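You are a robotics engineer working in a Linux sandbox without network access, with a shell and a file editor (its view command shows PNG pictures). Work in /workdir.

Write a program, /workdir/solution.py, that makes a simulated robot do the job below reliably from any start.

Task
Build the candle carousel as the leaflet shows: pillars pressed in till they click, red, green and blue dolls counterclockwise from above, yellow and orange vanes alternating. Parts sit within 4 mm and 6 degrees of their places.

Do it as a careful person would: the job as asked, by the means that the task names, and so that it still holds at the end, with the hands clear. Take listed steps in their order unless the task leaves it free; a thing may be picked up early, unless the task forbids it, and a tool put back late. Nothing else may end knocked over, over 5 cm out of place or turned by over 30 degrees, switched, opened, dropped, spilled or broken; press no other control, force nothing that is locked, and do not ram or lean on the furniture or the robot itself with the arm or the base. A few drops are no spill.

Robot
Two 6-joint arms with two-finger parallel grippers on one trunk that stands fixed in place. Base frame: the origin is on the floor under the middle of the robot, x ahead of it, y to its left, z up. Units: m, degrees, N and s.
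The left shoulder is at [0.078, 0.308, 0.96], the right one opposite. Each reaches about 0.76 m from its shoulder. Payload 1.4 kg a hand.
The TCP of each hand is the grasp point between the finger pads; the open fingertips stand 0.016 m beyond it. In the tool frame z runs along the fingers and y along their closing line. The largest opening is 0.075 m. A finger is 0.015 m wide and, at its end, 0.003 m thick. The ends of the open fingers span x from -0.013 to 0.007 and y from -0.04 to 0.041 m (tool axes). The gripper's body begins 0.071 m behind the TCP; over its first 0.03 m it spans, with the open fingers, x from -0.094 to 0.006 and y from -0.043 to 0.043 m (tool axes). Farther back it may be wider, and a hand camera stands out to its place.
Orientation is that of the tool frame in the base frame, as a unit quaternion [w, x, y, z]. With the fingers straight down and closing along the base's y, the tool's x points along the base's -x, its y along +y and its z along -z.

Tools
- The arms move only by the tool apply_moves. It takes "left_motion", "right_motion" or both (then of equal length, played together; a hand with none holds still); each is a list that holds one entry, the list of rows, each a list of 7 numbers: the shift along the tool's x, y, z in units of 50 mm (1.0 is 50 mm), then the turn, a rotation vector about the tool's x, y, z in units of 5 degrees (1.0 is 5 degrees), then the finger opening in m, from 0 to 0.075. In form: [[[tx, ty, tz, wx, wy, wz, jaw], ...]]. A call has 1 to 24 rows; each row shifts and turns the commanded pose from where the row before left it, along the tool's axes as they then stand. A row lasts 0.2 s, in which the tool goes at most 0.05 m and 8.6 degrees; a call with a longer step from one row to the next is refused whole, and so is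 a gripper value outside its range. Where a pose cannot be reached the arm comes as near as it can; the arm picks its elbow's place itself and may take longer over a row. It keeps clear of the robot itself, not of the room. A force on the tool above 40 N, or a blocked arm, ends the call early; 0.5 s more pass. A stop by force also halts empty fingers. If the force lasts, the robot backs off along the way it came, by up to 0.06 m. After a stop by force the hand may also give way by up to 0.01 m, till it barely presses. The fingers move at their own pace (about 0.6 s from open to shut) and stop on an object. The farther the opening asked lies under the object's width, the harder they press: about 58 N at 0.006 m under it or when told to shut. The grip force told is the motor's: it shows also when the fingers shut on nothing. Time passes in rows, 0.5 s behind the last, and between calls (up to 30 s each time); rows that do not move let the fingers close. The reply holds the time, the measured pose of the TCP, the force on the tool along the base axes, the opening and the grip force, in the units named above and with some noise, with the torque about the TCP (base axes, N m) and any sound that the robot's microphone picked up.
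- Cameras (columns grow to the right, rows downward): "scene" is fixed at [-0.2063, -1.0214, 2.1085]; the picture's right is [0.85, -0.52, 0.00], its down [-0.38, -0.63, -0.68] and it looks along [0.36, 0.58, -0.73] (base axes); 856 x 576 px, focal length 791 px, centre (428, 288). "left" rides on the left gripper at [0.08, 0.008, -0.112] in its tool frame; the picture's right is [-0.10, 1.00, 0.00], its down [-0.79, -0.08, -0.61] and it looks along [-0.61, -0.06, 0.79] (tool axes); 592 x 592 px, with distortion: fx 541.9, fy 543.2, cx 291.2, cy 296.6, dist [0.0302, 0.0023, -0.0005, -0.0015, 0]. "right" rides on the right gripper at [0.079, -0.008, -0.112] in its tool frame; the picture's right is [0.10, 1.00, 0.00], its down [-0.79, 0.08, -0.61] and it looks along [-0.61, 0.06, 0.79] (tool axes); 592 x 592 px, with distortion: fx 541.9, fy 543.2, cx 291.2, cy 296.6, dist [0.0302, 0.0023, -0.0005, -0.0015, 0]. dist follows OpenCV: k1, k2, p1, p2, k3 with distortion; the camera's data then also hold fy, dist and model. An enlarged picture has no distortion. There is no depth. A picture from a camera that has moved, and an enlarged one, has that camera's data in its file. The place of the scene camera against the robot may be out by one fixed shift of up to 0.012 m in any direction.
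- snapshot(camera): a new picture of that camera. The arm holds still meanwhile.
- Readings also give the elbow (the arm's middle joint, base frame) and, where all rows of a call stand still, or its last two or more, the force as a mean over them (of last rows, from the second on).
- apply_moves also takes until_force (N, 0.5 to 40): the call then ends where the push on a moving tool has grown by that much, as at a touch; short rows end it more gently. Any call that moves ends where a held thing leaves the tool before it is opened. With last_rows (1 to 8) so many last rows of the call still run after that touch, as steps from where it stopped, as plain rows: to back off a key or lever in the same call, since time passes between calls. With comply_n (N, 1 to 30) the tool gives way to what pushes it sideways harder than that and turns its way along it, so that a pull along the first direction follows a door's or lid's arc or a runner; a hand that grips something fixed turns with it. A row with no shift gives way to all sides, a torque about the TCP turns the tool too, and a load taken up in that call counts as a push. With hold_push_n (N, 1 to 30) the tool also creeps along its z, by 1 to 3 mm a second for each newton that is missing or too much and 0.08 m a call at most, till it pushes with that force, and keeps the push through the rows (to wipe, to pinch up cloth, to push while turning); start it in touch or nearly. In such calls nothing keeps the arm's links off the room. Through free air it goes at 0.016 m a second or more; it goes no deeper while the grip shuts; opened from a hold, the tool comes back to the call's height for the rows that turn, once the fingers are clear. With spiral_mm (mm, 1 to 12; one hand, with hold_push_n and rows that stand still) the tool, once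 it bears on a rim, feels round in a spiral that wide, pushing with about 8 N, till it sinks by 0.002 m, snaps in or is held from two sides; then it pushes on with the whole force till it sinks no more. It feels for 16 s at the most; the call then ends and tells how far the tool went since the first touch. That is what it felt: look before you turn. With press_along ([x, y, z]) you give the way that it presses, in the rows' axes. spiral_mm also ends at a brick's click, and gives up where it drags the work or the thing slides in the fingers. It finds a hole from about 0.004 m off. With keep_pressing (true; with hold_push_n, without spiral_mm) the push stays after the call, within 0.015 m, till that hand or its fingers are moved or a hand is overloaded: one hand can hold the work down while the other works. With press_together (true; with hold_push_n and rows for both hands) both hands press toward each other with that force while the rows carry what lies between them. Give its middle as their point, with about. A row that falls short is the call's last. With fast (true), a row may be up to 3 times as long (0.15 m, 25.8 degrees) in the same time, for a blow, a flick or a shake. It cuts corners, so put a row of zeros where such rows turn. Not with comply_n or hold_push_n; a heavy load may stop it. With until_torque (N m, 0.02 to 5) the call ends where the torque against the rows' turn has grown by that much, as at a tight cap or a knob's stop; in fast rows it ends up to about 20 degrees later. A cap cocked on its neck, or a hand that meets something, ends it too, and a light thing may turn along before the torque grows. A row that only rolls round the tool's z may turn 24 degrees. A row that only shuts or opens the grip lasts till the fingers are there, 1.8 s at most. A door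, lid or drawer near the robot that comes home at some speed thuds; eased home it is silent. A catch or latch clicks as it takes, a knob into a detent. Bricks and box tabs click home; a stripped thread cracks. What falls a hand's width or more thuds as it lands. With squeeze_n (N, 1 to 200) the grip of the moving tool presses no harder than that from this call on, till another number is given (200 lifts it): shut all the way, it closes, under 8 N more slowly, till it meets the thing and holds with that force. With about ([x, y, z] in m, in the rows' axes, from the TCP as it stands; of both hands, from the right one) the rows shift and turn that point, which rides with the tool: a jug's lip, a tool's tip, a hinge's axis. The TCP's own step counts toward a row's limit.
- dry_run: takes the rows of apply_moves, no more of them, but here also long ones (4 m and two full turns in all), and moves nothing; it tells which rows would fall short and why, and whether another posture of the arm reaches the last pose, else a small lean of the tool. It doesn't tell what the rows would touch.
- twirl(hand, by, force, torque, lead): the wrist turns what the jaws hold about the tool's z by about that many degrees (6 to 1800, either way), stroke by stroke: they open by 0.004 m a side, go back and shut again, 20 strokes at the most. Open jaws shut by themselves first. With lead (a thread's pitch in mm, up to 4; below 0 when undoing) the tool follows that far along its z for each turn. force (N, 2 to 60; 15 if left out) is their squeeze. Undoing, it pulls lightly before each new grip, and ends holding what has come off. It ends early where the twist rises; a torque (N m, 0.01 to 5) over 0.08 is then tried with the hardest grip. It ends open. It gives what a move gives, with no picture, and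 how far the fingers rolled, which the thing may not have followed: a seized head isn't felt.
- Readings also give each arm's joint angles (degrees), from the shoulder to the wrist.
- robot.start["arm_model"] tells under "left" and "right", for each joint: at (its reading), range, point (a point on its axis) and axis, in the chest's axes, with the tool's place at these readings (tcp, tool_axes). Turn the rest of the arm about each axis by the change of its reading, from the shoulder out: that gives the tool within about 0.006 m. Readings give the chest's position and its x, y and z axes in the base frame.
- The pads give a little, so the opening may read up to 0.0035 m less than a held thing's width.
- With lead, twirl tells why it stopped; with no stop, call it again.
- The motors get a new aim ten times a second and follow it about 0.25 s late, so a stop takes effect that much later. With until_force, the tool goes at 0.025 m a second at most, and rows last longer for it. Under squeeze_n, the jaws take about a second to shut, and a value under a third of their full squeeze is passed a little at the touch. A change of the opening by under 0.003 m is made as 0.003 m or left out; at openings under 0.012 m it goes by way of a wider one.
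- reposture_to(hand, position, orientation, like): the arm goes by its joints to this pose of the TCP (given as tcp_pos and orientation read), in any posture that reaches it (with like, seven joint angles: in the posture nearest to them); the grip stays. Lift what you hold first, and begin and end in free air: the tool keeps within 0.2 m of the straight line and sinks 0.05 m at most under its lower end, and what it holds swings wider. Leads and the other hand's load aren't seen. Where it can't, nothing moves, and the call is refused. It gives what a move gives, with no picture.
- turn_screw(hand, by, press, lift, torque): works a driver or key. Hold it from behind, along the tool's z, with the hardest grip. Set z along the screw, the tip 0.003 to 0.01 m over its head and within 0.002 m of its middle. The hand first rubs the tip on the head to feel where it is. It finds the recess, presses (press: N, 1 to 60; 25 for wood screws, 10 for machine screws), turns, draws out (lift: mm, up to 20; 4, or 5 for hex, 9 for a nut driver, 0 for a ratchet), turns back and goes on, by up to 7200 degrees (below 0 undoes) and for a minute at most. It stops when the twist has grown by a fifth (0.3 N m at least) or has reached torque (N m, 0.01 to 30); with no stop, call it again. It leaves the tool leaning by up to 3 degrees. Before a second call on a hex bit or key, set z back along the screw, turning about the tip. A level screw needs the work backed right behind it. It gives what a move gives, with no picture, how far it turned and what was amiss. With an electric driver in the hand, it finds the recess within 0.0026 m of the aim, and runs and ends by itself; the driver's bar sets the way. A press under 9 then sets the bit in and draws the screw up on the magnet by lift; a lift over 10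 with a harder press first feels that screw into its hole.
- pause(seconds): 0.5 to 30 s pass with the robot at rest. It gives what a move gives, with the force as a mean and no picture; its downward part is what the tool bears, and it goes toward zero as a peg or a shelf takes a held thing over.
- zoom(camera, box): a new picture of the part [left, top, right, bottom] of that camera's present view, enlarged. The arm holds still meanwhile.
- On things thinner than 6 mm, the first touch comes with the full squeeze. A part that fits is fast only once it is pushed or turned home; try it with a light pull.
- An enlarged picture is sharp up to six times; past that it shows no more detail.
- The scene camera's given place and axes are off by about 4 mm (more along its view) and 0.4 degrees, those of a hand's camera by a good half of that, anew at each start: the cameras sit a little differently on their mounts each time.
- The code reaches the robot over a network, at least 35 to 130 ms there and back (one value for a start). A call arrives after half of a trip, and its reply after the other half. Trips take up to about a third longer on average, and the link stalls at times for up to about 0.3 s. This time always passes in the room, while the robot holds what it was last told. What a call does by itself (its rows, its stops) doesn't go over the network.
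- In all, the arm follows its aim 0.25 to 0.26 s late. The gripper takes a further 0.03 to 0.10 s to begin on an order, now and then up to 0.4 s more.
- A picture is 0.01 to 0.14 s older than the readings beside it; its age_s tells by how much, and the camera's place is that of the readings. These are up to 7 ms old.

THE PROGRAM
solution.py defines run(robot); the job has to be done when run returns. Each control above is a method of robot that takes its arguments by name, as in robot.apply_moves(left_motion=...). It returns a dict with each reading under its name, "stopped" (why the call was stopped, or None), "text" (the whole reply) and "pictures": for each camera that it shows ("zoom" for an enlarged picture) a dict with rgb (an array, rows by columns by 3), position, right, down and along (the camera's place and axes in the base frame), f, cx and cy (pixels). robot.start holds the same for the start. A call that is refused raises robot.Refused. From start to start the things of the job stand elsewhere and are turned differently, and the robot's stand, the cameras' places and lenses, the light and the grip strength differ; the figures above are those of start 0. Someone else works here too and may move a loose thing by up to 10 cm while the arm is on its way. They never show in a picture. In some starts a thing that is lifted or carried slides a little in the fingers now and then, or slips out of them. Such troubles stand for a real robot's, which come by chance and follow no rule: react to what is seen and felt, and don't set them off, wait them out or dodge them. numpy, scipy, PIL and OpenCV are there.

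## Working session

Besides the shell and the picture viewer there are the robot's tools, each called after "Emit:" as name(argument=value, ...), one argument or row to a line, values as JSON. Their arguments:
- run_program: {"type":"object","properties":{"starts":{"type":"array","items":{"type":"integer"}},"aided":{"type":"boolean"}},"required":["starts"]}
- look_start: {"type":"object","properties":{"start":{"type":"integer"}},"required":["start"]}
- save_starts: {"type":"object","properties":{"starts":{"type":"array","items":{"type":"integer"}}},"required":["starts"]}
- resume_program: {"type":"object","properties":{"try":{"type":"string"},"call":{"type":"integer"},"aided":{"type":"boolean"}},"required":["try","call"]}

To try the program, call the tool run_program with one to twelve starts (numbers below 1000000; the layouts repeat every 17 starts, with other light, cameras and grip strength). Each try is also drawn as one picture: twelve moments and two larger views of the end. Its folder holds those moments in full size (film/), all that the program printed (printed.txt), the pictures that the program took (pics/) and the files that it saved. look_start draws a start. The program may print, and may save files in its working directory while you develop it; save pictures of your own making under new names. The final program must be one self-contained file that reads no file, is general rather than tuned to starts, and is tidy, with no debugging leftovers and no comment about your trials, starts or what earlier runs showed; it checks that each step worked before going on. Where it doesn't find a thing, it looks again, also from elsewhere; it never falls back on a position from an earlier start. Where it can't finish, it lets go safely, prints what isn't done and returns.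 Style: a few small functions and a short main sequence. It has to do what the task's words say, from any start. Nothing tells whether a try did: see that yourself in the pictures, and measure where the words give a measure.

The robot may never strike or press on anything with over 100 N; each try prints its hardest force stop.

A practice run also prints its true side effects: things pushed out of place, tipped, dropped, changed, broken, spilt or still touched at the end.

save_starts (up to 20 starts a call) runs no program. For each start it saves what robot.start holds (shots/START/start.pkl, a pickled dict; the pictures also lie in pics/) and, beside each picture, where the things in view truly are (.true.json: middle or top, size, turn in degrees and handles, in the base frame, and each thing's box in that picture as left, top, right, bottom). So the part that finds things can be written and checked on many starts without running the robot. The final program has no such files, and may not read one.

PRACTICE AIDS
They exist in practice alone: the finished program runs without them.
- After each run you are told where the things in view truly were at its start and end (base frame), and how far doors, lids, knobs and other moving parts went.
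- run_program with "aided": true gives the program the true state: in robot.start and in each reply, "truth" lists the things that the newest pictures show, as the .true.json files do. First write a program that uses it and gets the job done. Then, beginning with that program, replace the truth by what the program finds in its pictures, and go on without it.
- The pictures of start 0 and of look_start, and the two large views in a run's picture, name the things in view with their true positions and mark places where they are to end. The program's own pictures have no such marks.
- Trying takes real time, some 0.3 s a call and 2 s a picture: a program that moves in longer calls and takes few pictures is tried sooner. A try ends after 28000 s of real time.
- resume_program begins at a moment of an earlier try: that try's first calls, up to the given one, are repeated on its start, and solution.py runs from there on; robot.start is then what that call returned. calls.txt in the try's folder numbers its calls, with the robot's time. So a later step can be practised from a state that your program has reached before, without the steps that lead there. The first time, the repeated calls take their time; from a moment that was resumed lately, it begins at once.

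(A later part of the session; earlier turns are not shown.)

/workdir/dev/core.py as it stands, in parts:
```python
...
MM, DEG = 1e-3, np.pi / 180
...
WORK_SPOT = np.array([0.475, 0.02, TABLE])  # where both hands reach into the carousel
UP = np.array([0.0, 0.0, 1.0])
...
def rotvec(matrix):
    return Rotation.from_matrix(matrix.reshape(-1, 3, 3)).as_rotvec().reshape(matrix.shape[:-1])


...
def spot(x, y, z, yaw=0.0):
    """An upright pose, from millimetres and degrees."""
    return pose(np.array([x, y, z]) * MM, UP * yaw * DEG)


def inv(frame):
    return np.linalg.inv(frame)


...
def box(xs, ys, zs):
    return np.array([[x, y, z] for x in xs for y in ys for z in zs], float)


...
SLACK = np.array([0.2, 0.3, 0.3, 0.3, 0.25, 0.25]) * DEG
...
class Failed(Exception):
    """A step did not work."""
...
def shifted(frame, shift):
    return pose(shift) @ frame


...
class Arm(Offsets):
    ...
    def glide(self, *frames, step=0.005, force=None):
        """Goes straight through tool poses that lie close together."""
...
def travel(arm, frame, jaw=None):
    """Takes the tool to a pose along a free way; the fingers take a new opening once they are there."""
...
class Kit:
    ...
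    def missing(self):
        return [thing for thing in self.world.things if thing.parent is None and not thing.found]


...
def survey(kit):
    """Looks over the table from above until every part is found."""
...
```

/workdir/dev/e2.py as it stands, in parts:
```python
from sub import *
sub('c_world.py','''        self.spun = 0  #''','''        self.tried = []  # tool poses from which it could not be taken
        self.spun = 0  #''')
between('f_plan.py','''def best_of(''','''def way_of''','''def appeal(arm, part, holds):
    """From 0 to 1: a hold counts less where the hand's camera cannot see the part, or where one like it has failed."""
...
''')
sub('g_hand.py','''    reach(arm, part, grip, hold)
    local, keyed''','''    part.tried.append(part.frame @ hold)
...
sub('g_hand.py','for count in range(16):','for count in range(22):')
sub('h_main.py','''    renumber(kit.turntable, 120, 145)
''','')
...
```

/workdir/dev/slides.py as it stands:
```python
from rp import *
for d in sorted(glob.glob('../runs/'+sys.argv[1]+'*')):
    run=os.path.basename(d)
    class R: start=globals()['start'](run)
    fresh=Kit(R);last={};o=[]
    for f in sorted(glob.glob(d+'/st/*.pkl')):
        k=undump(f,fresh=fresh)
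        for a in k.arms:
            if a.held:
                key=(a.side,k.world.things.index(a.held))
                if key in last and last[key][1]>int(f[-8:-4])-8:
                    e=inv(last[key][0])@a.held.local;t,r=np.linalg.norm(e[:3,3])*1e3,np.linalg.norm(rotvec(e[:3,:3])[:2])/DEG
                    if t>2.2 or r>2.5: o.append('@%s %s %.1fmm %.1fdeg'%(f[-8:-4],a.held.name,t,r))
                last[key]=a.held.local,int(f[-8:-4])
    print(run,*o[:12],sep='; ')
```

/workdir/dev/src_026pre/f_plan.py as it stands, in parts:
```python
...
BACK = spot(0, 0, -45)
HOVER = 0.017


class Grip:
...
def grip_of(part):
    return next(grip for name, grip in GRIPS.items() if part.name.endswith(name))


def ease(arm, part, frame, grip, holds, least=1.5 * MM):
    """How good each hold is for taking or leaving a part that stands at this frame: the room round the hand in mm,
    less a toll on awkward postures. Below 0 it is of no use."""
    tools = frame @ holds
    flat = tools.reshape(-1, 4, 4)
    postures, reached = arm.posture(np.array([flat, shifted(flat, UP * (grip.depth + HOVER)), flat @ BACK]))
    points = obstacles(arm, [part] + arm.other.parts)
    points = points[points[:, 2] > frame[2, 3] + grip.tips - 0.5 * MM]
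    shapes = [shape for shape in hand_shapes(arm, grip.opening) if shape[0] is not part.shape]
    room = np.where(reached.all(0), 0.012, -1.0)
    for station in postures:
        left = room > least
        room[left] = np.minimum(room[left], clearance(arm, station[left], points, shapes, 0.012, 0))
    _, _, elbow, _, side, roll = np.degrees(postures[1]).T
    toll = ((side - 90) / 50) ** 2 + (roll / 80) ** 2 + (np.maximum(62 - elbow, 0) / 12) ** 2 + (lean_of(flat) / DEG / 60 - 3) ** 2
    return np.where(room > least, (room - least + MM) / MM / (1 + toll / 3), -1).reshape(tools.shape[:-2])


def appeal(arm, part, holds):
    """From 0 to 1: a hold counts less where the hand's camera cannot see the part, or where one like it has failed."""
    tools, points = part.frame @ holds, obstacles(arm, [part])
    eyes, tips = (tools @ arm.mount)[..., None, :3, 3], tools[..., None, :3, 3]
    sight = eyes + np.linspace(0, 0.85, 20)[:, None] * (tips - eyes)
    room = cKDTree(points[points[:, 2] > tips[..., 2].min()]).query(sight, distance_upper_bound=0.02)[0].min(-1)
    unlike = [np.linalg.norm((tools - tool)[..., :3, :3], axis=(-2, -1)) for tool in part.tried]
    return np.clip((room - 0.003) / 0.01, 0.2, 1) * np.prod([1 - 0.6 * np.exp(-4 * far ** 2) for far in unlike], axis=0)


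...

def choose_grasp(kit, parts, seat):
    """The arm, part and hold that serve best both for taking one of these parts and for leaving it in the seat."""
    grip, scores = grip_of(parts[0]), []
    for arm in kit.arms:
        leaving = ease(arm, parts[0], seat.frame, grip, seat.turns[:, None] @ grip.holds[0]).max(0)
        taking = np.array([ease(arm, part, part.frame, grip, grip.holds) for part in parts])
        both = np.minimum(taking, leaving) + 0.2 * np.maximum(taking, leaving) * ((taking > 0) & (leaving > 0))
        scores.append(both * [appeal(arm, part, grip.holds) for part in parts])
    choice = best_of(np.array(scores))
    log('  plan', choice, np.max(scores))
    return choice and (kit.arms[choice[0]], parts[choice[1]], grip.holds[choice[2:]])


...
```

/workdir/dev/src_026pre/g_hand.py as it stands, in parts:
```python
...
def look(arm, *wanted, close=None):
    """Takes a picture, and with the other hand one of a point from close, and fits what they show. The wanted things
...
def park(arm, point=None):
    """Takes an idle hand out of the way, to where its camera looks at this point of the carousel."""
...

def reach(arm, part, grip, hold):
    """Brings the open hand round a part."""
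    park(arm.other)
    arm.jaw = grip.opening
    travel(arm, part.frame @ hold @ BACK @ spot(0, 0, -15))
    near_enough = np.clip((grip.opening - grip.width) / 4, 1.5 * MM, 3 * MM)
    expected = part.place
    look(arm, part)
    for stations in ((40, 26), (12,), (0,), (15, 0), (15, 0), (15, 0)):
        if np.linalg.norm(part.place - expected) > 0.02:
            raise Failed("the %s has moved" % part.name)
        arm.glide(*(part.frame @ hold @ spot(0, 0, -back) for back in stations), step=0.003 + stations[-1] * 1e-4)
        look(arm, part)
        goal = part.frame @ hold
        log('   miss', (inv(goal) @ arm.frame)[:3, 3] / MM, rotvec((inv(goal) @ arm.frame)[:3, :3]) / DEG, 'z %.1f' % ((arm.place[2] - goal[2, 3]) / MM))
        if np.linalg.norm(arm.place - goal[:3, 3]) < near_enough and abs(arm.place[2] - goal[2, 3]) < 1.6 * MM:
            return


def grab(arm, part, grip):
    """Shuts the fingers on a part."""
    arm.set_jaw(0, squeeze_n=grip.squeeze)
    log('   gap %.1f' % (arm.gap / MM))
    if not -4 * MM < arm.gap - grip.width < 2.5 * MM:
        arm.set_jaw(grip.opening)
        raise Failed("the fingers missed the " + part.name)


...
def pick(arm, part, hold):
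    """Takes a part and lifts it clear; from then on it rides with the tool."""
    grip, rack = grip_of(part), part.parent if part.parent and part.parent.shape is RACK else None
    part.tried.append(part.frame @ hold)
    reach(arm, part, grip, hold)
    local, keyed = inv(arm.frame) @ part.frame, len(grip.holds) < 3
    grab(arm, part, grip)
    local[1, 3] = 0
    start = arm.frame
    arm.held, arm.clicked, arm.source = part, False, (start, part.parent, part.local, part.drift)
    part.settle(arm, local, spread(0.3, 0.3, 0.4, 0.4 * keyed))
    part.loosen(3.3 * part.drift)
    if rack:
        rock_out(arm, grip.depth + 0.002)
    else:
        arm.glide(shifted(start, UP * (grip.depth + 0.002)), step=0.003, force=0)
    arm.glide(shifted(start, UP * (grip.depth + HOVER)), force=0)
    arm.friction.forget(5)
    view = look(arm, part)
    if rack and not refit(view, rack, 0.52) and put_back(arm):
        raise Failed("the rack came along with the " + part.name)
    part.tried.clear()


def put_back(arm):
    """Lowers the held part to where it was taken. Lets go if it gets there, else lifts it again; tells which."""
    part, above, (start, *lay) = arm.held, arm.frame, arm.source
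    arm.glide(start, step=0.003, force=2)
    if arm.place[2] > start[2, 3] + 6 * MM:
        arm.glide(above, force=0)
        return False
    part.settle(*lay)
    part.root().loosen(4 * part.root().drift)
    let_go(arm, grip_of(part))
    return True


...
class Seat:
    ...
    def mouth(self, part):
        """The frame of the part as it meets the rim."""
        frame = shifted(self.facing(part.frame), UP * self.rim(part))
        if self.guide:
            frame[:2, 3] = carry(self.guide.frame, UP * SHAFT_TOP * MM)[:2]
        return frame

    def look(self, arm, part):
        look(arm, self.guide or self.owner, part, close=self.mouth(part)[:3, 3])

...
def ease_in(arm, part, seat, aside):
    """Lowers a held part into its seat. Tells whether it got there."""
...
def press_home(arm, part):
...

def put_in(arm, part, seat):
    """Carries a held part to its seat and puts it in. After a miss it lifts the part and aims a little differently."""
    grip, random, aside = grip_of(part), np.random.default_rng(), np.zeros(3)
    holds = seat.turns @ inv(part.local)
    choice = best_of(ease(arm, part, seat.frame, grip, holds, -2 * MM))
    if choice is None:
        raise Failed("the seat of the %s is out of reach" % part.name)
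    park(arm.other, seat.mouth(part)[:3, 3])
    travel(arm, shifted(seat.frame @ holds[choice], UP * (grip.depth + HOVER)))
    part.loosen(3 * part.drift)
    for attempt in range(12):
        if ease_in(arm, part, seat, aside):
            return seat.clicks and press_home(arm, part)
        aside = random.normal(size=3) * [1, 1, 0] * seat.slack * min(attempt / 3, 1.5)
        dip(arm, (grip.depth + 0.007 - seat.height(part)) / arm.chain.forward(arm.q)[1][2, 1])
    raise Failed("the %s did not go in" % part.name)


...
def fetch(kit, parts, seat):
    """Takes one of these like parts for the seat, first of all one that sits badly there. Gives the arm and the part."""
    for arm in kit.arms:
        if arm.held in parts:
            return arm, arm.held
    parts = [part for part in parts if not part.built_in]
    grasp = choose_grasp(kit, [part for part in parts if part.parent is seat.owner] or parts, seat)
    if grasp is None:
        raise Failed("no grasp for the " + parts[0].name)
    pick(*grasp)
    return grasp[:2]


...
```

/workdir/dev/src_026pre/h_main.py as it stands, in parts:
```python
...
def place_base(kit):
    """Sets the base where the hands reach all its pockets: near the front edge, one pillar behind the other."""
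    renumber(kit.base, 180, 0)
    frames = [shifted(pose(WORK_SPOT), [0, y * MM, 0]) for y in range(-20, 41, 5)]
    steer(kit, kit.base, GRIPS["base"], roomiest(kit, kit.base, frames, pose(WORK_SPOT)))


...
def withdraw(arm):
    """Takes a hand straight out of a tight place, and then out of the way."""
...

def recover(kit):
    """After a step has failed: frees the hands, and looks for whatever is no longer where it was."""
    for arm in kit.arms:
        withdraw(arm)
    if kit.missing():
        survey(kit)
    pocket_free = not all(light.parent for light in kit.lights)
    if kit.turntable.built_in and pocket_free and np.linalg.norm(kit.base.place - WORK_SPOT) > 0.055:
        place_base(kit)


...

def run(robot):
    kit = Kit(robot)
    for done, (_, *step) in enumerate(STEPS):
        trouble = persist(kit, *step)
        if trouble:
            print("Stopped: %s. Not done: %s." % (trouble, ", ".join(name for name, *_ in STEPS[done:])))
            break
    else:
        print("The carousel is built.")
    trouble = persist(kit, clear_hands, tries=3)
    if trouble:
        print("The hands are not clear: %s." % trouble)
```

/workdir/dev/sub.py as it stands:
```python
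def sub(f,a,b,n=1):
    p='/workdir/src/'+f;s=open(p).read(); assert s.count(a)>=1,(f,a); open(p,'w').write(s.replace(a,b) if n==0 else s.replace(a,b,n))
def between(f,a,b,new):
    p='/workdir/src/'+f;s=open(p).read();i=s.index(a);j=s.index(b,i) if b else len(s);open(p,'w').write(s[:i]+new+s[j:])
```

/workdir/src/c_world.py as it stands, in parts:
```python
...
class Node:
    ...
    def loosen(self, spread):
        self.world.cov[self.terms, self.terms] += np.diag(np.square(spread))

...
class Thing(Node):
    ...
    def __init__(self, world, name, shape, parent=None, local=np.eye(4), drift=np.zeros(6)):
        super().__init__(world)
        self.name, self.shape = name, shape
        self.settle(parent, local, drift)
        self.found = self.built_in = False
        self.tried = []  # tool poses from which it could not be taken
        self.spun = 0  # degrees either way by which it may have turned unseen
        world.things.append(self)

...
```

View /tmp/v/a.png

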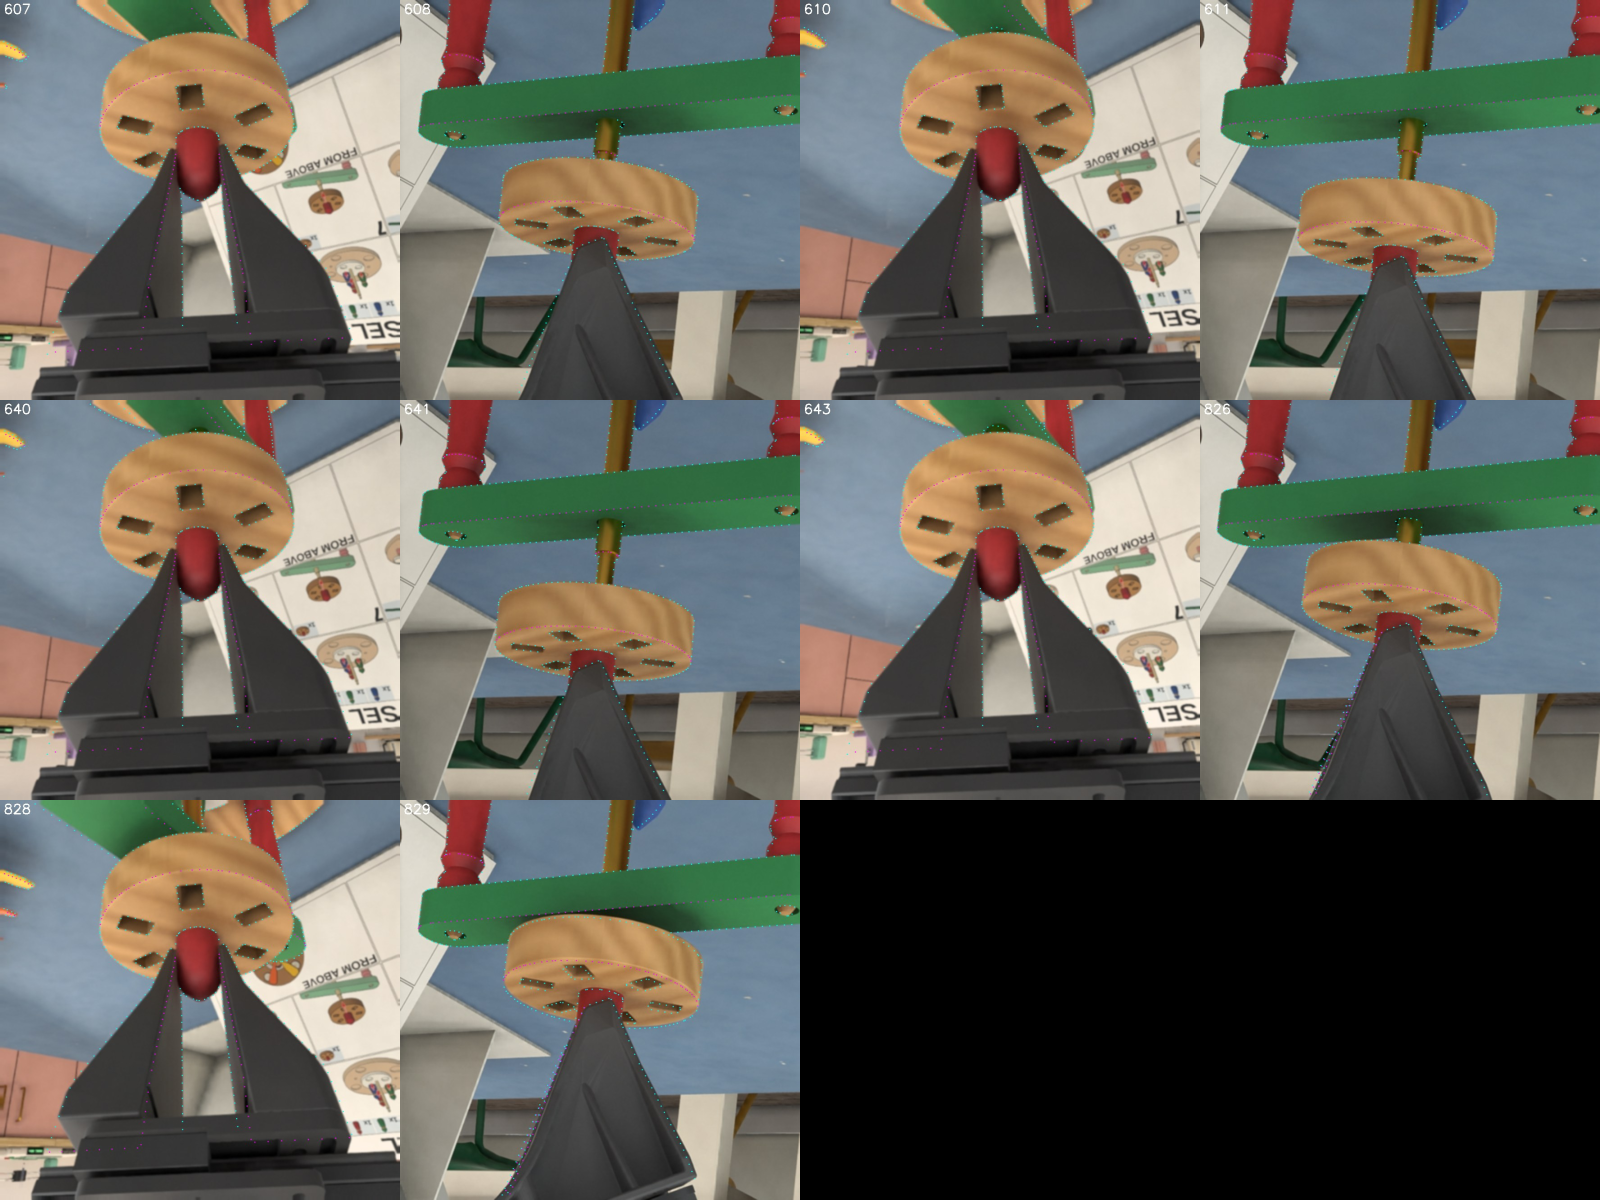

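```bash
cd /workdir/runs; grep -i -H "slipped\|STOPPED\|thud" 01[5-9]*/log.txt 02*/log.txt | grep -v FAILED | cut -c1-200 | head -40; grep -c "^ *[0-9]* *[0-9.]* *pick " 01[5-9]*/log.txt 02*/log.txt | tr '\n' ' '; cd ../dev; python3 slides.py 2>&1 | tail -30
```

```text
017_start13/log.txt:   4    9.5 {'stopped': None, 'text': 'every row is in reach', 'every row is in reach': '', 'pictures': {}}
017_start13/log.txt:   5    9.5 {'stopped': None, 'text': 'right hand would fall short: row 1 (row 1: the arm is stretched; short by 0.24 m and 0.0 degrees; no clear posture reaches the last pose from
019_start0/log.txt: 272  387.0   STOPPED stopped in row 2 (left hand): the force on the tool passed its limit at 40 N (the readings are from after the stop); the commanded pose is now the measured one
019_start0/log.txt: 836 1223.2   STOPPED stopped in row 8 (right hand): the held thing left the tool; the commanded pose is now the measured one
019_start0/log.txt: 836 1223.2   SOUND ['heard: thud, thud']
019_start0/log.txt: 836 1223.2 TROUBLE the right arm was stopped on its way
019_start13/log.txt: 235  376.7   STOPPED stopped in row 24 (right hand): the held thing left the tool; the commanded pose is now the measured one
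019_start13/log.txt: 241  389.5   SOUND ['heard: thud, thud, thud, thud']
019_start5/log.txt: 154  242.4   STOPPED stopped in row 2 (right hand): the force on the tool passed its limit at 40 N (the readings are from after the stop); the commanded pose is now the measured on
020_start1/log.txt: 231  322.1   SOUND ['heard: thud']
020_start16/log.txt: 502  703.0 TROUBLE the left arm was stopped on its way
023_start100/log.txt: 341  601.4    STOPPED out of reach
023_start100/log.txt: 342  602.3 TROUBLE the right arm was stopped on its way
023_start100/log.txt: 343  603.9   STOPPED out of reach
023_start100/log.txt: 344  604.8 TROUBLE the right arm was stopped on its way
023_start100/log.txt: 345  606.3   STOPPED out of reach
023_start100/log.txt: 346  607.2 TROUBLE the right arm was stopped on its way
023_start100/log.txt: 347  608.7   STOPPED out of reach
023_start100/log.txt: 348  609.6 TROUBLE the right arm was stopped on its way
023_start100/log.txt: 349  611.1   STOPPED out of reach
023_start100/log.txt: 350  612.0 TROUBLE the right arm was stopped on its way
023_start100/log.txt: 351  613.4   STOPPED out of reach
023_start100/log.txt: 352  614.3 TROUBLE the right arm was stopped on its way
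023_start100/log.txt: 352  614.3 GAVE UP the right arm was stopped on its way
023_start103/log.txt: 784 1190.0   STOPPED stopped in row 17 (right hand): the held thing left the tool; the commanded pose is now the measured one
023_start103/log.txt: 784 1190.0   SOUND ['heard: thud']
023_start103/log.txt: 784 1190.0 TROUBLE the right arm was stopped on its way
023_start105/log.txt:1096 1682.3   STOPPED stopped in row 9 (right hand): the arm was blocked; the commanded pose is now the measured one
023_start105/log.txt:1102 1690.3   STOPPED stopped in row 10 (right hand): the arm was blocked; the commanded pose is now the measured one
023_start105/log.txt:1108 1698.0   STOPPED stopped in row 9 (right hand): the arm was blocked; the commanded pose is now the measured one
023_start105/log.txt:1111 1702.1   STOPPED stopped in row 10 (right hand): the arm was blocked; the commanded pose is now the measured one
023_start105/log.txt:1114 1706.3   STOPPED stopped in row 10 (right hand): the arm was blocked; the commanded pose is now the measured one
023_start105/log.txt:1120 1714.2   STOPPED stopped in row 10 (right hand): the arm was blocked; the commanded pose is now the measured one
023_start105/log.txt:1132 1729.2   STOPPED stopped in row 9 (right hand): the arm was blocked; the commanded pose is now the measured one
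023_start105/log.txt:1138 1737.0   STOPPED stopped in row 10 (right hand): the arm was blocked; the commanded pose is now the measured one
023_start105/log.txt:1141 1741.3   STOPPED stopped in row 10 (right hand): the arm was blocked; the commanded pose is now the measured one
023_start105/log.txt:1148 1752.3   STOPPED stopped in row 9 (right hand): the arm was blocked; the commanded pose is now the measured one
023_start105/log.txt:1151 1756.7   STOPPED stopped in row 11 (right hand): the arm was blocked; the commanded pose is now the measured one
023_start105/log.txt:1154 1760.9   STOPPED stopped in row 10 (right hand): the arm was blocked; the commanded pose is now the measured one
023_start105/log.txt:1157 1765.1   STOPPED stopped in row 10 (right hand): the arm was blocked; the commanded pose is now the measured one
015_start0/log.txt:0 015_start13/log.txt:0 016_start13/log.txt:0 017_start13/log.txt:0 018_start0/log.txt:4 018_start1/log.txt:5 018_start13/log.txt:0 018_start5/log.txt:5 019_start0/log.txt:7 019_start13/log.txt:5 019_start16/log.txt:3 019_start5/log.txt:7 020_start0/log.txt:4 020_start1/log.txt:2 020_start13/log.txt:4 020_start16/log.txt:6 021_start13/log.txt:0 021_start19/log.txt:6 021_start21/log.txt:8 021_start23/log.txt:11 022_start19/log.txt:5 023_start100/log.txt:8 023_start103/log.txt:16 023_start105/log.txt:19 023_start111/log.txt:19 024_start203/log.txt:20 024_start206/log.txt:19 024_start216/log.txt:21 024_start218/log.txt:7 025_start235/log.txt:20 025_start238/log.txt:19 025_start243/log.txt:0 025_start246/log.txt:13 Traceback (most recent call last):
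  File "/workdir/dev/slides.py", line 2, in <module>
    for d in sorted(glob.glob('../runs/'+sys.argv[1]+'*')):
                                         ~~~~~~~~^^^
IndexError: list index out of range
```

```bash
cd /workdir/runs; awk '$1>=772 && $1<=792' 023_start103/log.txt | cut -c1-200; echo; awk '$1>=826 && $1<=840' 019_start0/log.txt | cut -c1-200; echo; grep -n -B12 -A12 "bridge" 024_start216/log.txt | grep -v " J " | head -70 | cut -c1-200; cd ../dev; cat slides.py
```

```text
 772 1169.7         J [-16  77  18   3 -15 -25] [ 1  1 -1 -1  1  1] None
 773 1169.7      miss [  3.8  -0.7 -22.2] [-0.2  0.3 -0. ] z 16.4
 773 1169.7     fits rack:0.80 yellow:0.68
 774 1171.8         J [-17  14 -10  17   2   2] [ 1  1 -1 -1  1  1] None
 775 1171.8      miss [  0.5  -0.8 -11.5] [0.1 0.4 0.3] z 9.3
 775 1171.8     fits rack:0.82 yellow:0.72
 776 1174.1         J [ 24   3   1 -14 -18  22] [ 1  1 -1 -1  0  0] None
 777 1174.1      miss [-0.7  1.6  0.5] [-0.1 -0.2 -0.2] z -0.0
 777 1174.1     fits rack:0.82 yellow:0.74
 778 1178.0         J [ 24  27 -17  -7  46  29] [ 1  1 -1 -1  0  0] None
 779 1178.0      miss [-0.1 -0.   1.2] [0.4 0.2 0.4] z -1.0
 779 1178.0  grab right yellow vane
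 779 1178.0     fits rack:0.82 yellow:0.70
 780 1180.3      gap 11.9
 781 1182.7        J [-11  53  24  18   0   0] [ 0 -1 -1  1  0  0] 0
 782 1184.7        J [ 6 61 -9 77  4 -2] [ 0 -1 -1  1  0  0] 0
 783 1184.7 put_in right yellow vane
 783 1184.7  travel right
 783 1184.7     fits rack:0.20 yellow:0.75
 784 1190.0   STOPPED stopped in row 17 (right hand): the held thing left the tool; the commanded pose is now the measured one
 784 1190.0   SOUND ['heard: thud']
 784 1190.0   FAILED the right arm was stopped on its way
 784 1190.0  FAILED the right arm was stopped on its way
 784 1190.0 TROUBLE the right arm was stopped on its way
 784 1190.0 recover
 785 1191.6  travel right
 786 1195.0         J [ 69 -51 -15   4  52  61] [-1 -1  1  1 -1 -1] None
 787 1196.7  survey
 787 1196.7   travel left
 788 1200.5          J [ -10  -19  235 -125   -3   21] [ 1  1 -1  1  1  1] None
 789 1200.5 Traceback (most recent call last):
 789 1200.5   fits finger:0.75 base:0.17 hub:0.15 bridge:0.08 yellow:0.07 orange:0.29 tealig:0.15 yellow:0.02 pillar:0.09 tealig:0.12 pillar:0.06 tealig:0.12

 826 1204.5      miss [ -1.    0.7 -12.6] [ 0.2 -0.1  0. ] z 10.8
 826 1204.5     fits tealig:0.74
 827 1207.0         J [ 18 -32  73 -31  27  17] [ 0  1 -1  1  0  0] None
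 828 1207.0      miss [ 1.7  0.8 -0.9] [0.2 0.  0. ] z -0.3
 828 1207.0  grab right tea light
 828 1207.0     fits tealig:0.68
 830 1209.2      gap 37.0
 831 1211.0        J [ -6  62  -6 -16  -8   0] [ 0 -1  0  1  0  0] 0
 832 1213.2        J [ -5  63  50 -15  -8 -10] [ 0 -1 -1  1  0  0] 0
 833 1213.2  FAILED the tea light is not where it should be
 833 1213.2 TROUBLE the tea light is not where it should be
 833 1213.2 recover
 833 1213.2    fits tealig:0.41 tealig:0.41 tealig:0.33 tealig:0.34
 834 1215.0  travel right
 835 1219.7         J [-61 -86  72  49 -28 -87] [-1 -1  1  1 -1 -1] None
 835 1219.7 put_in right tea light
 835 1219.7  travel right
 836 1223.2   STOPPED stopped in row 8 (right hand): the held thing left the tool; the commanded pose is now the measured one
 836 1223.2   SOUND ['heard: thud, thud']
 836 1223.2   FAILED the right arm was stopped on its way
 836 1223.2  FAILED the right arm was stopped on its way
 836 1223.2 TROUBLE the right arm was stopped on its way
 836 1223.2 recover
 838 1225.2  travel right
 839 1228.0         J [   8  102 -188   56  -11  -19] [-1 -1 -1  1  1  1] None
 839 1228.0  survey
 839 1228.0   travel left
 840 1231.0          J [  7   5 -26  -2 -47  15] [ 1  1 -1  1  0  0] None

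3-   2    4.1 survey
4-   2    4.1  travel left
6-   4    7.6  travel left
7:   4    7.6     fits finger:0.79 base:0.83 base:0.83 holder:0.17 holder:0.19 holder:0.14 holder:0.14 holder:0.18 holder:0.15 holder:0.13 holder:0.14 holder:0.10 holder:0.12 holder:0.15 holder:0.14 h
9-   6   13.0  travel left
10:   6   13.0     fits finger:0.78 base:0.83 greend:0.77 reddol:0.85 holder:0.13 holder:0.13 holder:0.11 holder:0.14 holder:0.13 bridge:0.94 bridge:0.94 hub:0.70 hub:0.91 bluedo:0.76 bluedo:0.75
12-   8   16.5  travel right
13-   8   16.5     fits finger:0.78 hub:0.90 greend:0.78 reddol:0.91 holder:0.71 holder:0.70
15-  10   19.3  travel right
16-  10   19.3     fits finger:0.78 base:0.83 tealig:0.74 tealig:0.73
18-  12   22.6  travel right
19-  12   22.6     fits finger:0.76 tealig:0.78 tealig:0.77 tealig:0.78 tealig:0.80 tealig:0.80 tealig:0.79 tealig:0.79
21-  14   25.9 NOTE tints [  78. -157. -121. -134.  127.  115.]
22-  14   25.9   fits finger:0.78 tealig:0.67 tealig:0.74 rack:0.65 rack:0.65 rack:0.66 rack:0.66 rack:0.62 rack:0.68 rack:0.16 rack:0.15
--
54-  28   57.2   let_go left
56-  31   61.5    left to go [-4.9 -6.4 -0. ] 2.792001241732642
57-  31   61.5   fits base:0.83 rack:0.84 base:0.83
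58-  32   63.1 CHECKPOINT 2 real 112 cpu 10 pics 11
59-  32   63.1   plan (np.int64(0), np.int64(0), np.int64(8), np.int64(4)) 13.075016845540556
60-  32   63.1 pick left turntable
61-  32   63.1  reach left turntable
62-  32   63.1   travel left
64:  34   68.8     fits hub:0.90 pillar:0.80 greend:0.84 bridge:0.92 reddol:0.90 bluedo:0.83 turnta:0.75
66-  36   71.9      miss [  0.2  -0.9 -25.5] [-0.1  0.1 -0.3] z 23.2
67:  36   71.9     fits hub:0.89 greend:0.86 reddol:0.89 bridge:0.89 bluedo:0.85 turnta:0.73
69-  38   74.5      miss [ -1.   -0.3 -12.3] [-0. -0. -0.] z 11.6
70:  38   74.5     fits hub:0.90 greend:0.86 reddol:0.89 bridge:0.89 turnta:0.72
72-  40   77.2      miss [-0.3 -0.  -0.1] [-0.  -0.2 -0. ] z 0.2
73-  40   77.2  grab left turntable
74:  40   77.2     fits hub:0.90 greend:0.85 reddol:0.90 bridge:0.91 turnta:0.71
75-  41   80.2      gap 9.0
78-  44   84.4 put_in left turntable
79-  44   84.4  travel right
80:  44   84.4     fits hub:0.90 greend:0.86 bridge:0.91 reddol:0.91 bluedo:0.86 turnta:0.68
82-  45   89.5  travel left
84-  47   96.6  line_up left turntable
85-  48   96.6     fits tealig:0.56 tealig:0.50 tealig:0.62 base:0.93 turnta:0.61
86-  49   96.6      hover [-0.9 -4.2 16.2] crooked 1.3 turns [0.0, 2.14, 0.0, -1.71, -0.35, 0.0] [10.6  1.8]
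87-  49   96.6     fits base:0.74 turnta:0.56
89-  51  100.2     fits tealig:0.60 tealig:0.49 tealig:0.59 base:0.94 turnta:0.62
90-  52  100.2      hover [-1.8  2.5  7.7] crooked 0.5 turns [0.0, 0.92, 0.0, -0.03, -0.24, 0.0] [0.2 1.2]
91-  52  100.2     fits base:0.76 turnta:0.58
--
105-  61  110.0  let_go left
106-  61  110.0     fits base:0.76 turnta:0.55
108-  64  115.4    fits turnta:0.73 tealig:0.61 tealig:0.57 base:0.92 turnta:0.83
109-  65  115.4     sits [-0.4 -0.5 -0.1] [ 0.2  0.  -0. ]
110-  65  115.4   fits base:0.76 turnta:0.80
111-  66  117.5 CHECKPOINT 3 real 232 cpu 19 pics 28
112-  66  117.5   plan (np.int64(0), np.int64(0), np.int64(23), np.int64(9)) 8.083993655649422
113-  66  117.5 pick left red doll
114-  66  117.5  reach left red doll
115-  66  117.5   travel left
117:  68  124.1     fits base:0.84 greend:0.69 bridge:0.91 bluedo:0.64 turnta:0.71 tealig:0.69 tealig:0.69 tealig:0.62 tealig:0.63 reddol:0.82
119-  70  127.6      miss [  0.7  -1.8 -27.6] [-0.   0.1 -0.4] z 19.3
120:  70  127.6     fits base:0.78 bluedo:0.64 greend:0.61 bridge:0.87 tealig:0.55 tealig:0.53 tealig:0.59 reddol:0.82
122-  72  130.2      miss [  1.   -2.9 -11.7] [ 0.5  0.1 -0.7] z 7.8
123:  72  130.2     fits base:0.77 bluedo:0.65 greend:0.57 bridge:0.82 reddol:0.80
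125-  74  133.1      miss [ 1.8 -1.6 -0. ] [ 0.5 -0.  -0.4] z -1.2
126-  74  133.1  grab left red doll
127-  74  133.1     fits base:0.74 bluedo:0.64 greend:0.58 reddol:0.83
128-  75  136.5      gap 24.4
131-  78  140.3 put_in left red doll
132-  78  140.3  travel left
133-  78  140.3     fits greend:0.62 bluedo:0.56 reddol:0.76
135-  80  152.5  line_up left red doll
--
165-  99  174.0  stroke turntable
166-  99  174.0     stroke 1 8 0 [np.int64(12), np.int64(4)] 10.837532600514127
from rp import *
for d in sorted(glob.glob('../runs/'+sys.argv[1]+'*')):
    run=os.path.basename(d)
    class R: start=globals()['start'](run)
    fresh=Kit(R);last={};o=[]
    for f in sorted(glob.glob(d+'/st/*.pkl')):
        k=undump(f,fresh=fresh)
        for a in k.arms:
            if a.held:
                key=(a.side,k.world.things.index(a.held))
                if key in last and last[key][1]>int(f[-8:-4])-8:
                    e=inv(last[key][0])@a.held.local;t,r=np.linalg.norm(e[:3,3])*1e3,np.linalg.norm(rotvec(e[:3,:3])[:2])/DEG
                    if t>2.2 or r>2.5: o.append('@%s %s %.1fmm %.1fdeg'%(f[-8:-4],a.held.name,t,r))
                last[key]=a.held.local,int(f[-8:-4])
    print(run,*o[:12],sep='; ')
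```

```bash
cd /workdir/runs; grep -n "TROUBLE" 024_start216/log.txt; n=$(grep "TROUBLE" 024_start216/log.txt | grep -i bridge | head -1 | awk '{print $1}'); awk -v n=$n '$1>=n-8 && $1<=n+6' 024_start216/log.txt | cut -c1-180; awk '$1>=228 && $1<=243' 019_start13/log.txt | cut -c1-160; cd ../dev; python3 slides.py 024; python3 slides.py 025; cat ../runs/024_start216/printed.txt
```

```text
859: 534  878.7 TROUBLE Failed the bridge slipped out of the fingers
958: 597  987.7 TROUBLE Failed the hub has moved
 526  864.2         J [ -8  16 -38  34  18 -19] [-1  1  1 -1 -1 -1] None
 527  864.2      miss [  0.7  -0.3 -26.6] [-0.1 -0.2  0.3] z 22.2
 527  864.2     fits hub:0.85 bridge:0.91
 528  866.6         J [ 24  50 -83  85  30 -12] [-1  1  1 -1 -1 -1] None
 529  866.6      miss [  1.4   0.1 -12.3] [-0.3 -0.2  0.6] z 9.7
 529  866.6     fits hub:0.88 bridge:0.89
 530  869.2         J [ -3  20 -13  40  -3  -4] [-1  1  1 -1  0 -1] None
 531  869.2      miss [0.8 1.9 1. ] [-0.4  0.1  0.2] z -1.3
 531  869.2  grab left bridge
 531  869.2     fits hub:0.86 bridge:0.87
 532  871.8      gap 25.2
 533  876.2        J [  0  68  18 -29   1  -2] [ 0 -1 -1  1  0  0] 0
 534  878.7  STOPPED stopped in row 6 (left hand): the held thing left the tool; the commanded pose is now the measured one
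 534  878.7  FAILED the bridge slipped out of the fingers
 534  878.7 TROUBLE Failed the bridge slipped out of the fingers
 534  878.7 recover
 535  880.1  travel left
 537  888.7         J [  21 -186  119  -77   25   65] [-1 -1  1  1 -1 -1] None
 538  890.5  survey
 538  890.5   travel left
 539  893.5          J [ 14  19  51 -22  28  46] [ 1  1 -1  1  1  1] None
 540  893.5   travel left
 540  893.5      fits finger:0.77 base:0.80 turnta:0.73 pillar:0.70 pillar:0.82 tealig:0.64 tealig:0.72 bluedo:0.64 greend:0.69 tealig:0.68 yellow:0.81 reddol:0.66 tealig:0.70 brid
 228  363.2      miss [ -2.3  -1.6 -27.6] [ 0.3 -0.1 -0.1] z 22.6
 228  363.2     fits holder:0.86 reddol:0.84 base:0.86
 229  365.6         J [ -3  23 -77   0  10   8] [ 1  1 -1  0  0  1] None
 230  365.6      miss [ -2.5  -3.  -12.9] [ 0.4 -0.2 -0. ] z 11.5
 230  365.6     fits turnta:0.59 holder:0.80 reddol:0.85 base:0.83
 231  368.2         J [  1 -38  59 -27  -6   4] [ 1  1 -1  0  0  0] None
 232  368.2      miss [-0.4  0.6 -0.3] [-0.1  0.  -0.1] z 0.5
 232  368.2  grab right base
 232  368.2     fits holder:0.77 base:0.81
 234  370.6      gap 8.1
 234  370.6  drag right base
 235  376.7   STOPPED stopped in row 24 (right hand): the held thing left the tool; the commanded pose is now the measured one
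 236  380.1         J [   54    24  -168 -1252   -42 -4254] [ 1  1 -1  1  1  1] 0
 236  380.1  let_go right
 238  382.1   FAILED a pose is out of reach
 238  382.1  FAILED a pose is out of reach
 238  382.1 TROUBLE a pose is out of reach
 238  382.1 recover
 240  384.0  travel right
 241  389.5   SOUND ['heard: thud, thud, thud, thud']
 242  391.1         J [ 24 -23 -39  54   7  14] [-1 -1  1 -1 -1 -1] None
 242  391.1 steer base
 242  391.1    left to go [ 42.2 -36.4   0. ] -49.901114596691116
 242  391.1    stroke 0 6 0 [np.int64(2), np.int64(0)] 11.424471810564556
 242  391.1    stroke 1 6 0 [np.int64(2), np.int64(0)] 11.41404872790003
 242  391.1    stroke 2 6 0 [np.int64(2), np.int64(0)] 11.319791930236427
 242  391.1    stroke 3 6 0 [np.int64(2), np.int64(0)] 11.136447924595565
 242  391.1    stroke 4 6 0 [np.int64(2), np.int64(0)] 10.863105513204383
 242  391.1    stroke 5 6 0 [np.int64(2), np.int64(0)] 10.504228285011726
 242  391.1    stroke 6 6 0 [np.int64(2), np.int64(0)] 10.07007022802144
 242  391.1  reach left base
 242  391.1   travel left
 243  396.8          J [ -6 123 -70  -8  -7 -27] [ 0  1 -1 -1  0  0] None
024_start203; @0329 tea light 1.2mm 3.1deg; @0332 tea light 0.8mm 2.8deg; @0507 tea light 5.2mm 0.6deg; @0510 tea light 5.2mm 0.6deg
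024_start206
024_start216; @0938 orange vane 1.7mm 3.6deg
024_start218
025_start235; @0051 turntable 2.5mm 1.7deg; @0052 turntable 2.4mm 1.0deg; @0565 tea light 0.5mm 4.4deg
025_start238; @1103 yellow vane 0.2mm 2.8deg
025_start243
025_start246; @0056 turntable 4.4mm 5.0deg; @0057 turntable 4.6mm 3.9deg; @0059 turntable 3.2mm 3.4deg; @0060 turntable 3.3mm 3.5deg; @0062 turntable 2.3mm 2.7deg; @0063 turntable 2.7mm 2.3deg; @0065 turntable 2.3mm 1.5deg; @0066 turntable 2.3mm 1.5deg; @0348 tea light 5.8mm 11.9deg; @0358 tea light 3.1mm 11.5deg; @0359 tea light 9.4mm 1.0deg
ok t=1573
```

```bash
cd /workdir/dev; PYTHONPATH=.:$PYTHONPATH python3 - <<'E'
from sub import *
between('g_hand.py','def reach(','def grab(','''def reach(arm, part, grip, hold):
    """Brings the open hand round a part, looking on the way. If it ends too far off, it draws back and comes anew."""
    def station(back):
        return part.frame @ hold @ spot(0, 0, -back)

    park(arm.other)
    arm.jaw = grip.opening
    travel(arm, station(60))
    near_enough, expected = np.clip((grip.opening - grip.width) / 4, 1.5 * MM, 3 * MM), part.place
    look(arm, part)
    for count, backs in enumerate([(40, 26), (12,)] + [(0,)] * 5):
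        if np.linalg.norm(part.place - expected) > 0.02:
            raise Failed("the %s has moved" % part.name)
        if count > 2:
            arm.glide(station(15), step=0.003)
        arm.glide(*map(station, backs), step=0.003 + backs[-1] * 1e-4)
        look(arm, part)
        log('   miss', (inv(station(0)) @ arm.frame)[:3, 3] / MM, rotvec((inv(station(0)) @ arm.frame)[:3, :3]) / DEG, 'z %.1f' % ((arm.place[2] - station(0)[2, 3]) / MM))
        off = (arm.place - station(0)[:3, 3]) / max(1, count / 3.3)
        if np.linalg.norm(off) < near_enough and abs(off[2]) < 1.6 * MM:
            return
    raise Failed("the fingers do not get round the " + part.name)


''')
sub('g_hand.py','''    part.tried.clear()
''','')
sub('c_world.py','# tool poses from which it could not be taken','# tool poses from which it was to be taken before')
sub('f_plan.py','or where one like it has failed.','or where one like it was tried.')
sub('g_hand.py','''def put_back(arm):
    """Lowers the held part to where it was taken. Lets go if it gets there, else lifts it again; tells which."""''','''def put_back(arm, margin=6 * MM):
    """Lowers the held part to where it was taken. Lets go if it gets there, else lifts it again; tells which."""''')
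sub('g_hand.py','start[2, 3] + 6 * MM:','start[2, 3] + margin:')
sub('g_hand.py','''def put_in(arm, part, seat):
    """Carries a held part to its seat and puts it in. After a miss it lifts the part and aims a little differently."""
    grip, random, aside = grip_of(part), np.random.default_rng(), np.zeros(3)
    holds = seat.turns @ inv(part.local)
''','''def next_aim(seat, misses):
    """Where the opening most likely lies from where it seems to be, after the part has met the rim at these places."""
    scale, places = 1.7 * seat.slack, box(np.arange(-15, 16) / 5, np.arange(-15, 16) / 5, [0])
    odds = np.exp(-0.5 * (places ** 2).sum(1))
    for place in misses:
        odds *= 1 - 0.8 * np.exp(-((places - place / scale) ** 2).sum(1))
    return scale * places[odds.argmax()]


def put_in(arm, part, seat):
    """Carries a held part to its seat and puts it in. After a miss it lifts the part and aims a little differently."""
    grip, holds, misses = grip_of(part), seat.turns @ inv(part.local), []
''')
sub('g_hand.py','''    for attempt in range(12):
        if ease_in(arm, part, seat, aside):
            return seat.clicks and press_home(arm, part)
        aside = random.normal(size=3) * [1, 1, 0] * seat.slack * min(attempt / 3, 1.5)
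''','''    for _ in range(12):
        if ease_in(arm, part, seat, next_aim(seat, misses)):
            return seat.clicks and press_home(arm, part)
        misses.append((part.place - seat.mouth(part)[:3, 3]) * [1, 1, 0])
''')
sub('g_hand.py','''    grasp = choose_grasp(kit, [part for part in parts if part.parent is seat.owner] or parts, seat)
''','''    parts = [part for part in parts if part.parent is seat.owner] or parts
    grasp = choose_grasp(kit, parts, seat) or choose_grasp(kit, parts, seat, BRUSHING)
''')
sub('g_hand.py','holds, -2 * MM))','holds, BRUSHING - MM))')
sub('f_plan.py','HOVER = 0.017\n','HOVER = 0.017\nCLEAR, BRUSHING = 1.5 * MM, -1.5 * MM  # the room that the hand is to have, and the least that will do\n')
sub('f_plan.py','holds, least=1.5 * MM):','holds, least=CLEAR):')
sub('f_plan.py','def choose_grasp(kit, parts, seat):','def choose_grasp(kit, parts, seat, least=CLEAR):')
sub('f_plan.py','seat.turns[:, None] @ grip.holds[0]).max(0)','seat.turns[:, None] @ grip.holds[0], least).max(0)')
sub('f_plan.py','part.frame, grip, grip.holds) for part in parts])','part.frame, grip, grip.holds, least) for part in parts])')
between('h_main.py','def recover(','def run(','''def give_up_part(arm, margin=6 * MM):
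    """Sets what a hand holds back where it was taken."""
    if arm.held:
        travel(arm, shifted(arm.source[0], UP * (grip_of(arm.held).depth + HOVER)))
        put_back(arm, margin)


def recover(kit, afresh):
    """After a step has failed: frees the hands, and looks for whatever is no longer where it was."""
    for arm in kit.arms:
        arm.bias.loosen(SLACK)
        withdraw(arm)
        if afresh and arm.held:
            give_up_part(arm)
            park(arm)
    if kit.missing():
        survey(kit)
    pocket_free = not all(light.parent for light in kit.lights)
    if kit.turntable.built_in and pocket_free and np.linalg.norm(kit.base.place - WORK_SPOT) > 0.055:
        place_base(kit)


def persist(kit, step, *details, tries=8):
    """Does a step, and after a failure does it again. Gives the last trouble, or None once it has worked."""
    for attempt in range(tries):
        try:
            if attempt:
                recover(kit, afresh=attempt % 3 == 0)
            return step(kit, *details)
        except (Failed, kit.left.robot.Refused, ValueError) as trouble:
            log('TROUBLE', type(trouble).__name__, trouble)
            last = str(trouble)
    return last


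def clear_hands(kit):
    """Sets down what a hand still holds, and takes both hands away from the work."""
    for arm in kit.arms:
        for margin in (6 * MM, 6 * MM, 0.03):
            give_up_part(arm, margin)
        withdraw(arm)


''')
E
python3 build.py; cat dry.py | head -80
```

```text
"""kinematic dry run of the whole build: dry.py seeds..."""
from rp import *
import core as c
def truth(k,s,rng,move):
    T={(t['name'],tuple(t['centre'])):t for f in glob.glob(f'../shots/{s}/pics/*.true.json') for t in json.load(open(f))['things']};T=list(T.values())
    g=lambda n:[t for t in T if n in t['name']]
    def far(p):
        o=[]
        for t in T:
            l=carry(inv(spot(t['centre'][0]*1e3,t['centre'][1]*1e3,0,t['yaw'])),np.r_[p,0])[:2]
            if 'turntable' in t['name']: o.append(np.linalg.norm(np.maximum(np.abs(l-[.065,0])-[.115,.03],0)))
            o.append(np.linalg.norm(l)-t['size'][0]/2 if abs(t['size'][0]-t['size'][1])<.003 else np.linalg.norm(np.maximum(np.abs(l)-np.array(t['size'][:2])/2,0)))
        return min(o)
    for n,cnt,lo,hi,r in(('red carousel doll',1,(.45,.19),(.6,.3),.04),('blue carousel doll',1,(.45,.19),(.6,.3),.04),('tea light',4,(.51,-.3),(.66,-.11),.045),('rotor hub',1,(.55,.36),(.66,.49),.06)):
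        while len(g(n))<cnt:
            p=rng.uniform(lo,hi);r*=.999
            if far(p)>r: T.append(dict(name=n,centre=[*p,.75],size=[.03,.03,.03],yaw=0))
    off=rng.normal(0,4,2)
    P=lambda t:spot(t['centre'][0]*1e3+off[0],t['centre'][1]*1e3+off[1],740,t['yaw'])
    for t,n in [(k.base,'base'),(k.bridge,'bridge'),(k.hub,'hub'),(k.holder,'turntable')]+[(d,d.name.split()[0]+' carousel doll') for d in k.dolls]: t.local=P(g(n)[0])
    assert len(g('tea'))==4 and len(g('vane'))==6,(len(g('tea')),len(g('vane')))
    for l,t in zip(k.lights,g('tea')): l.local=P(t)
    V=sorted(g('vane'),key=lambda t:-t['centre'][1]);R=np.array([(P(t)@spot(-39.5,0,0))[:3,3] for t in V]);d=R[0]-R[-1]
    k.rack.local=pose(R.mean(0),UP*(np.arctan2(d[1],d[0])-np.pi/2))
    k.tints=np.array([100. if 'yellow' in t['name'] else -100. for t in V])
    for t in k.world.things: t.found=True
LOG=[]
def follow(s,postures,force=None):
    s.q=s.aim=np.array(postures[-1])-s.bias.local-s.local;s.rows+=len(postures)+4;return True
def set_jaw(s,o,**k):
    s.jaw=s.gap=o
    for f,side in zip(s.fingers,(-1,1)): f.local=pose([0,side*o/2,0])
def grab(a,part,grip): set_jaw(a,grip.width)
Arm.follow=follow;Arm.set_jaw=set_jaw;Arm.rows=0;c.grab=grab;c.look=lambda *a,**k:None;c.press_home=lambda *a:None;c.refit=lambda *a:True
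_ease_in=c.ease_in
def ease_in(arm,part,seat,aside):
    c.line_up(arm,part,seat,aside);arm.glide(seat.facing(part.frame)@inv(part.local));return True
c.ease_in=ease_in
_drag=c.drag
def drag(arm,thing,way,force=0):
    _drag(arm,thing,way,force);LOG.append('drag')
    thing.correct(np.r_[RNG.normal(0,.004,2)*(thing.parent is None),0,0,0,RNG.normal(0,3*DEG)*(not arm.held)])
c.drag=drag
_leave=c.leave
def leave(arm,part,seat):
    _leave(arm,part,seat)
    if part.shape in(HUB,TURNTABLE): part.correct(np.r_[np.zeros(5),RNG.uniform(-1,1)])
c.leave=leave
_cg=c.choose_grasp
def lg(*a,**k):
    if a[0]=='  plan': LOG.append('%s%.0f'%('-' if a[1] is None else 'LR'[a[1][0]],a[2])+('' if a[1] is None else 't%d'%a[1][3]))
c.log=lg
def one(seed):
    global RNG
    s=seed%17;RNG=np.random.default_rng(seed);LOG.clear()
    class R: start=pickle.load(open(f'../shots/{s}/start.pkl','rb'))
    k=Kit(R)
    for a in k.arms: a.bias.local=RNG.normal(0,1,6)*np.array([.8,1,1,1.5,1.5,1.5])*DEG
    c.survey=lambda k:truth(k,s,RNG,0)
    L=[x[1:] for x in c.STEPS]
    t=time.time()
    for x in L:
        LOG.append('|'+x[0].__name__.split('_')[-1][:2])
        try: x[0](k,*x[1:])
        except Failed as e: LOG.append('FAILED %s'%e);pickle.dump(0,open('/dev/null','wb'));one.k=k;break
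    print(seed,' '.join(LOG),'%.0fs'%(time.time()-t),flush=True);return k
if __name__=='__main__':
    for seed in sys.argv[1:]: one(int(seed))
```

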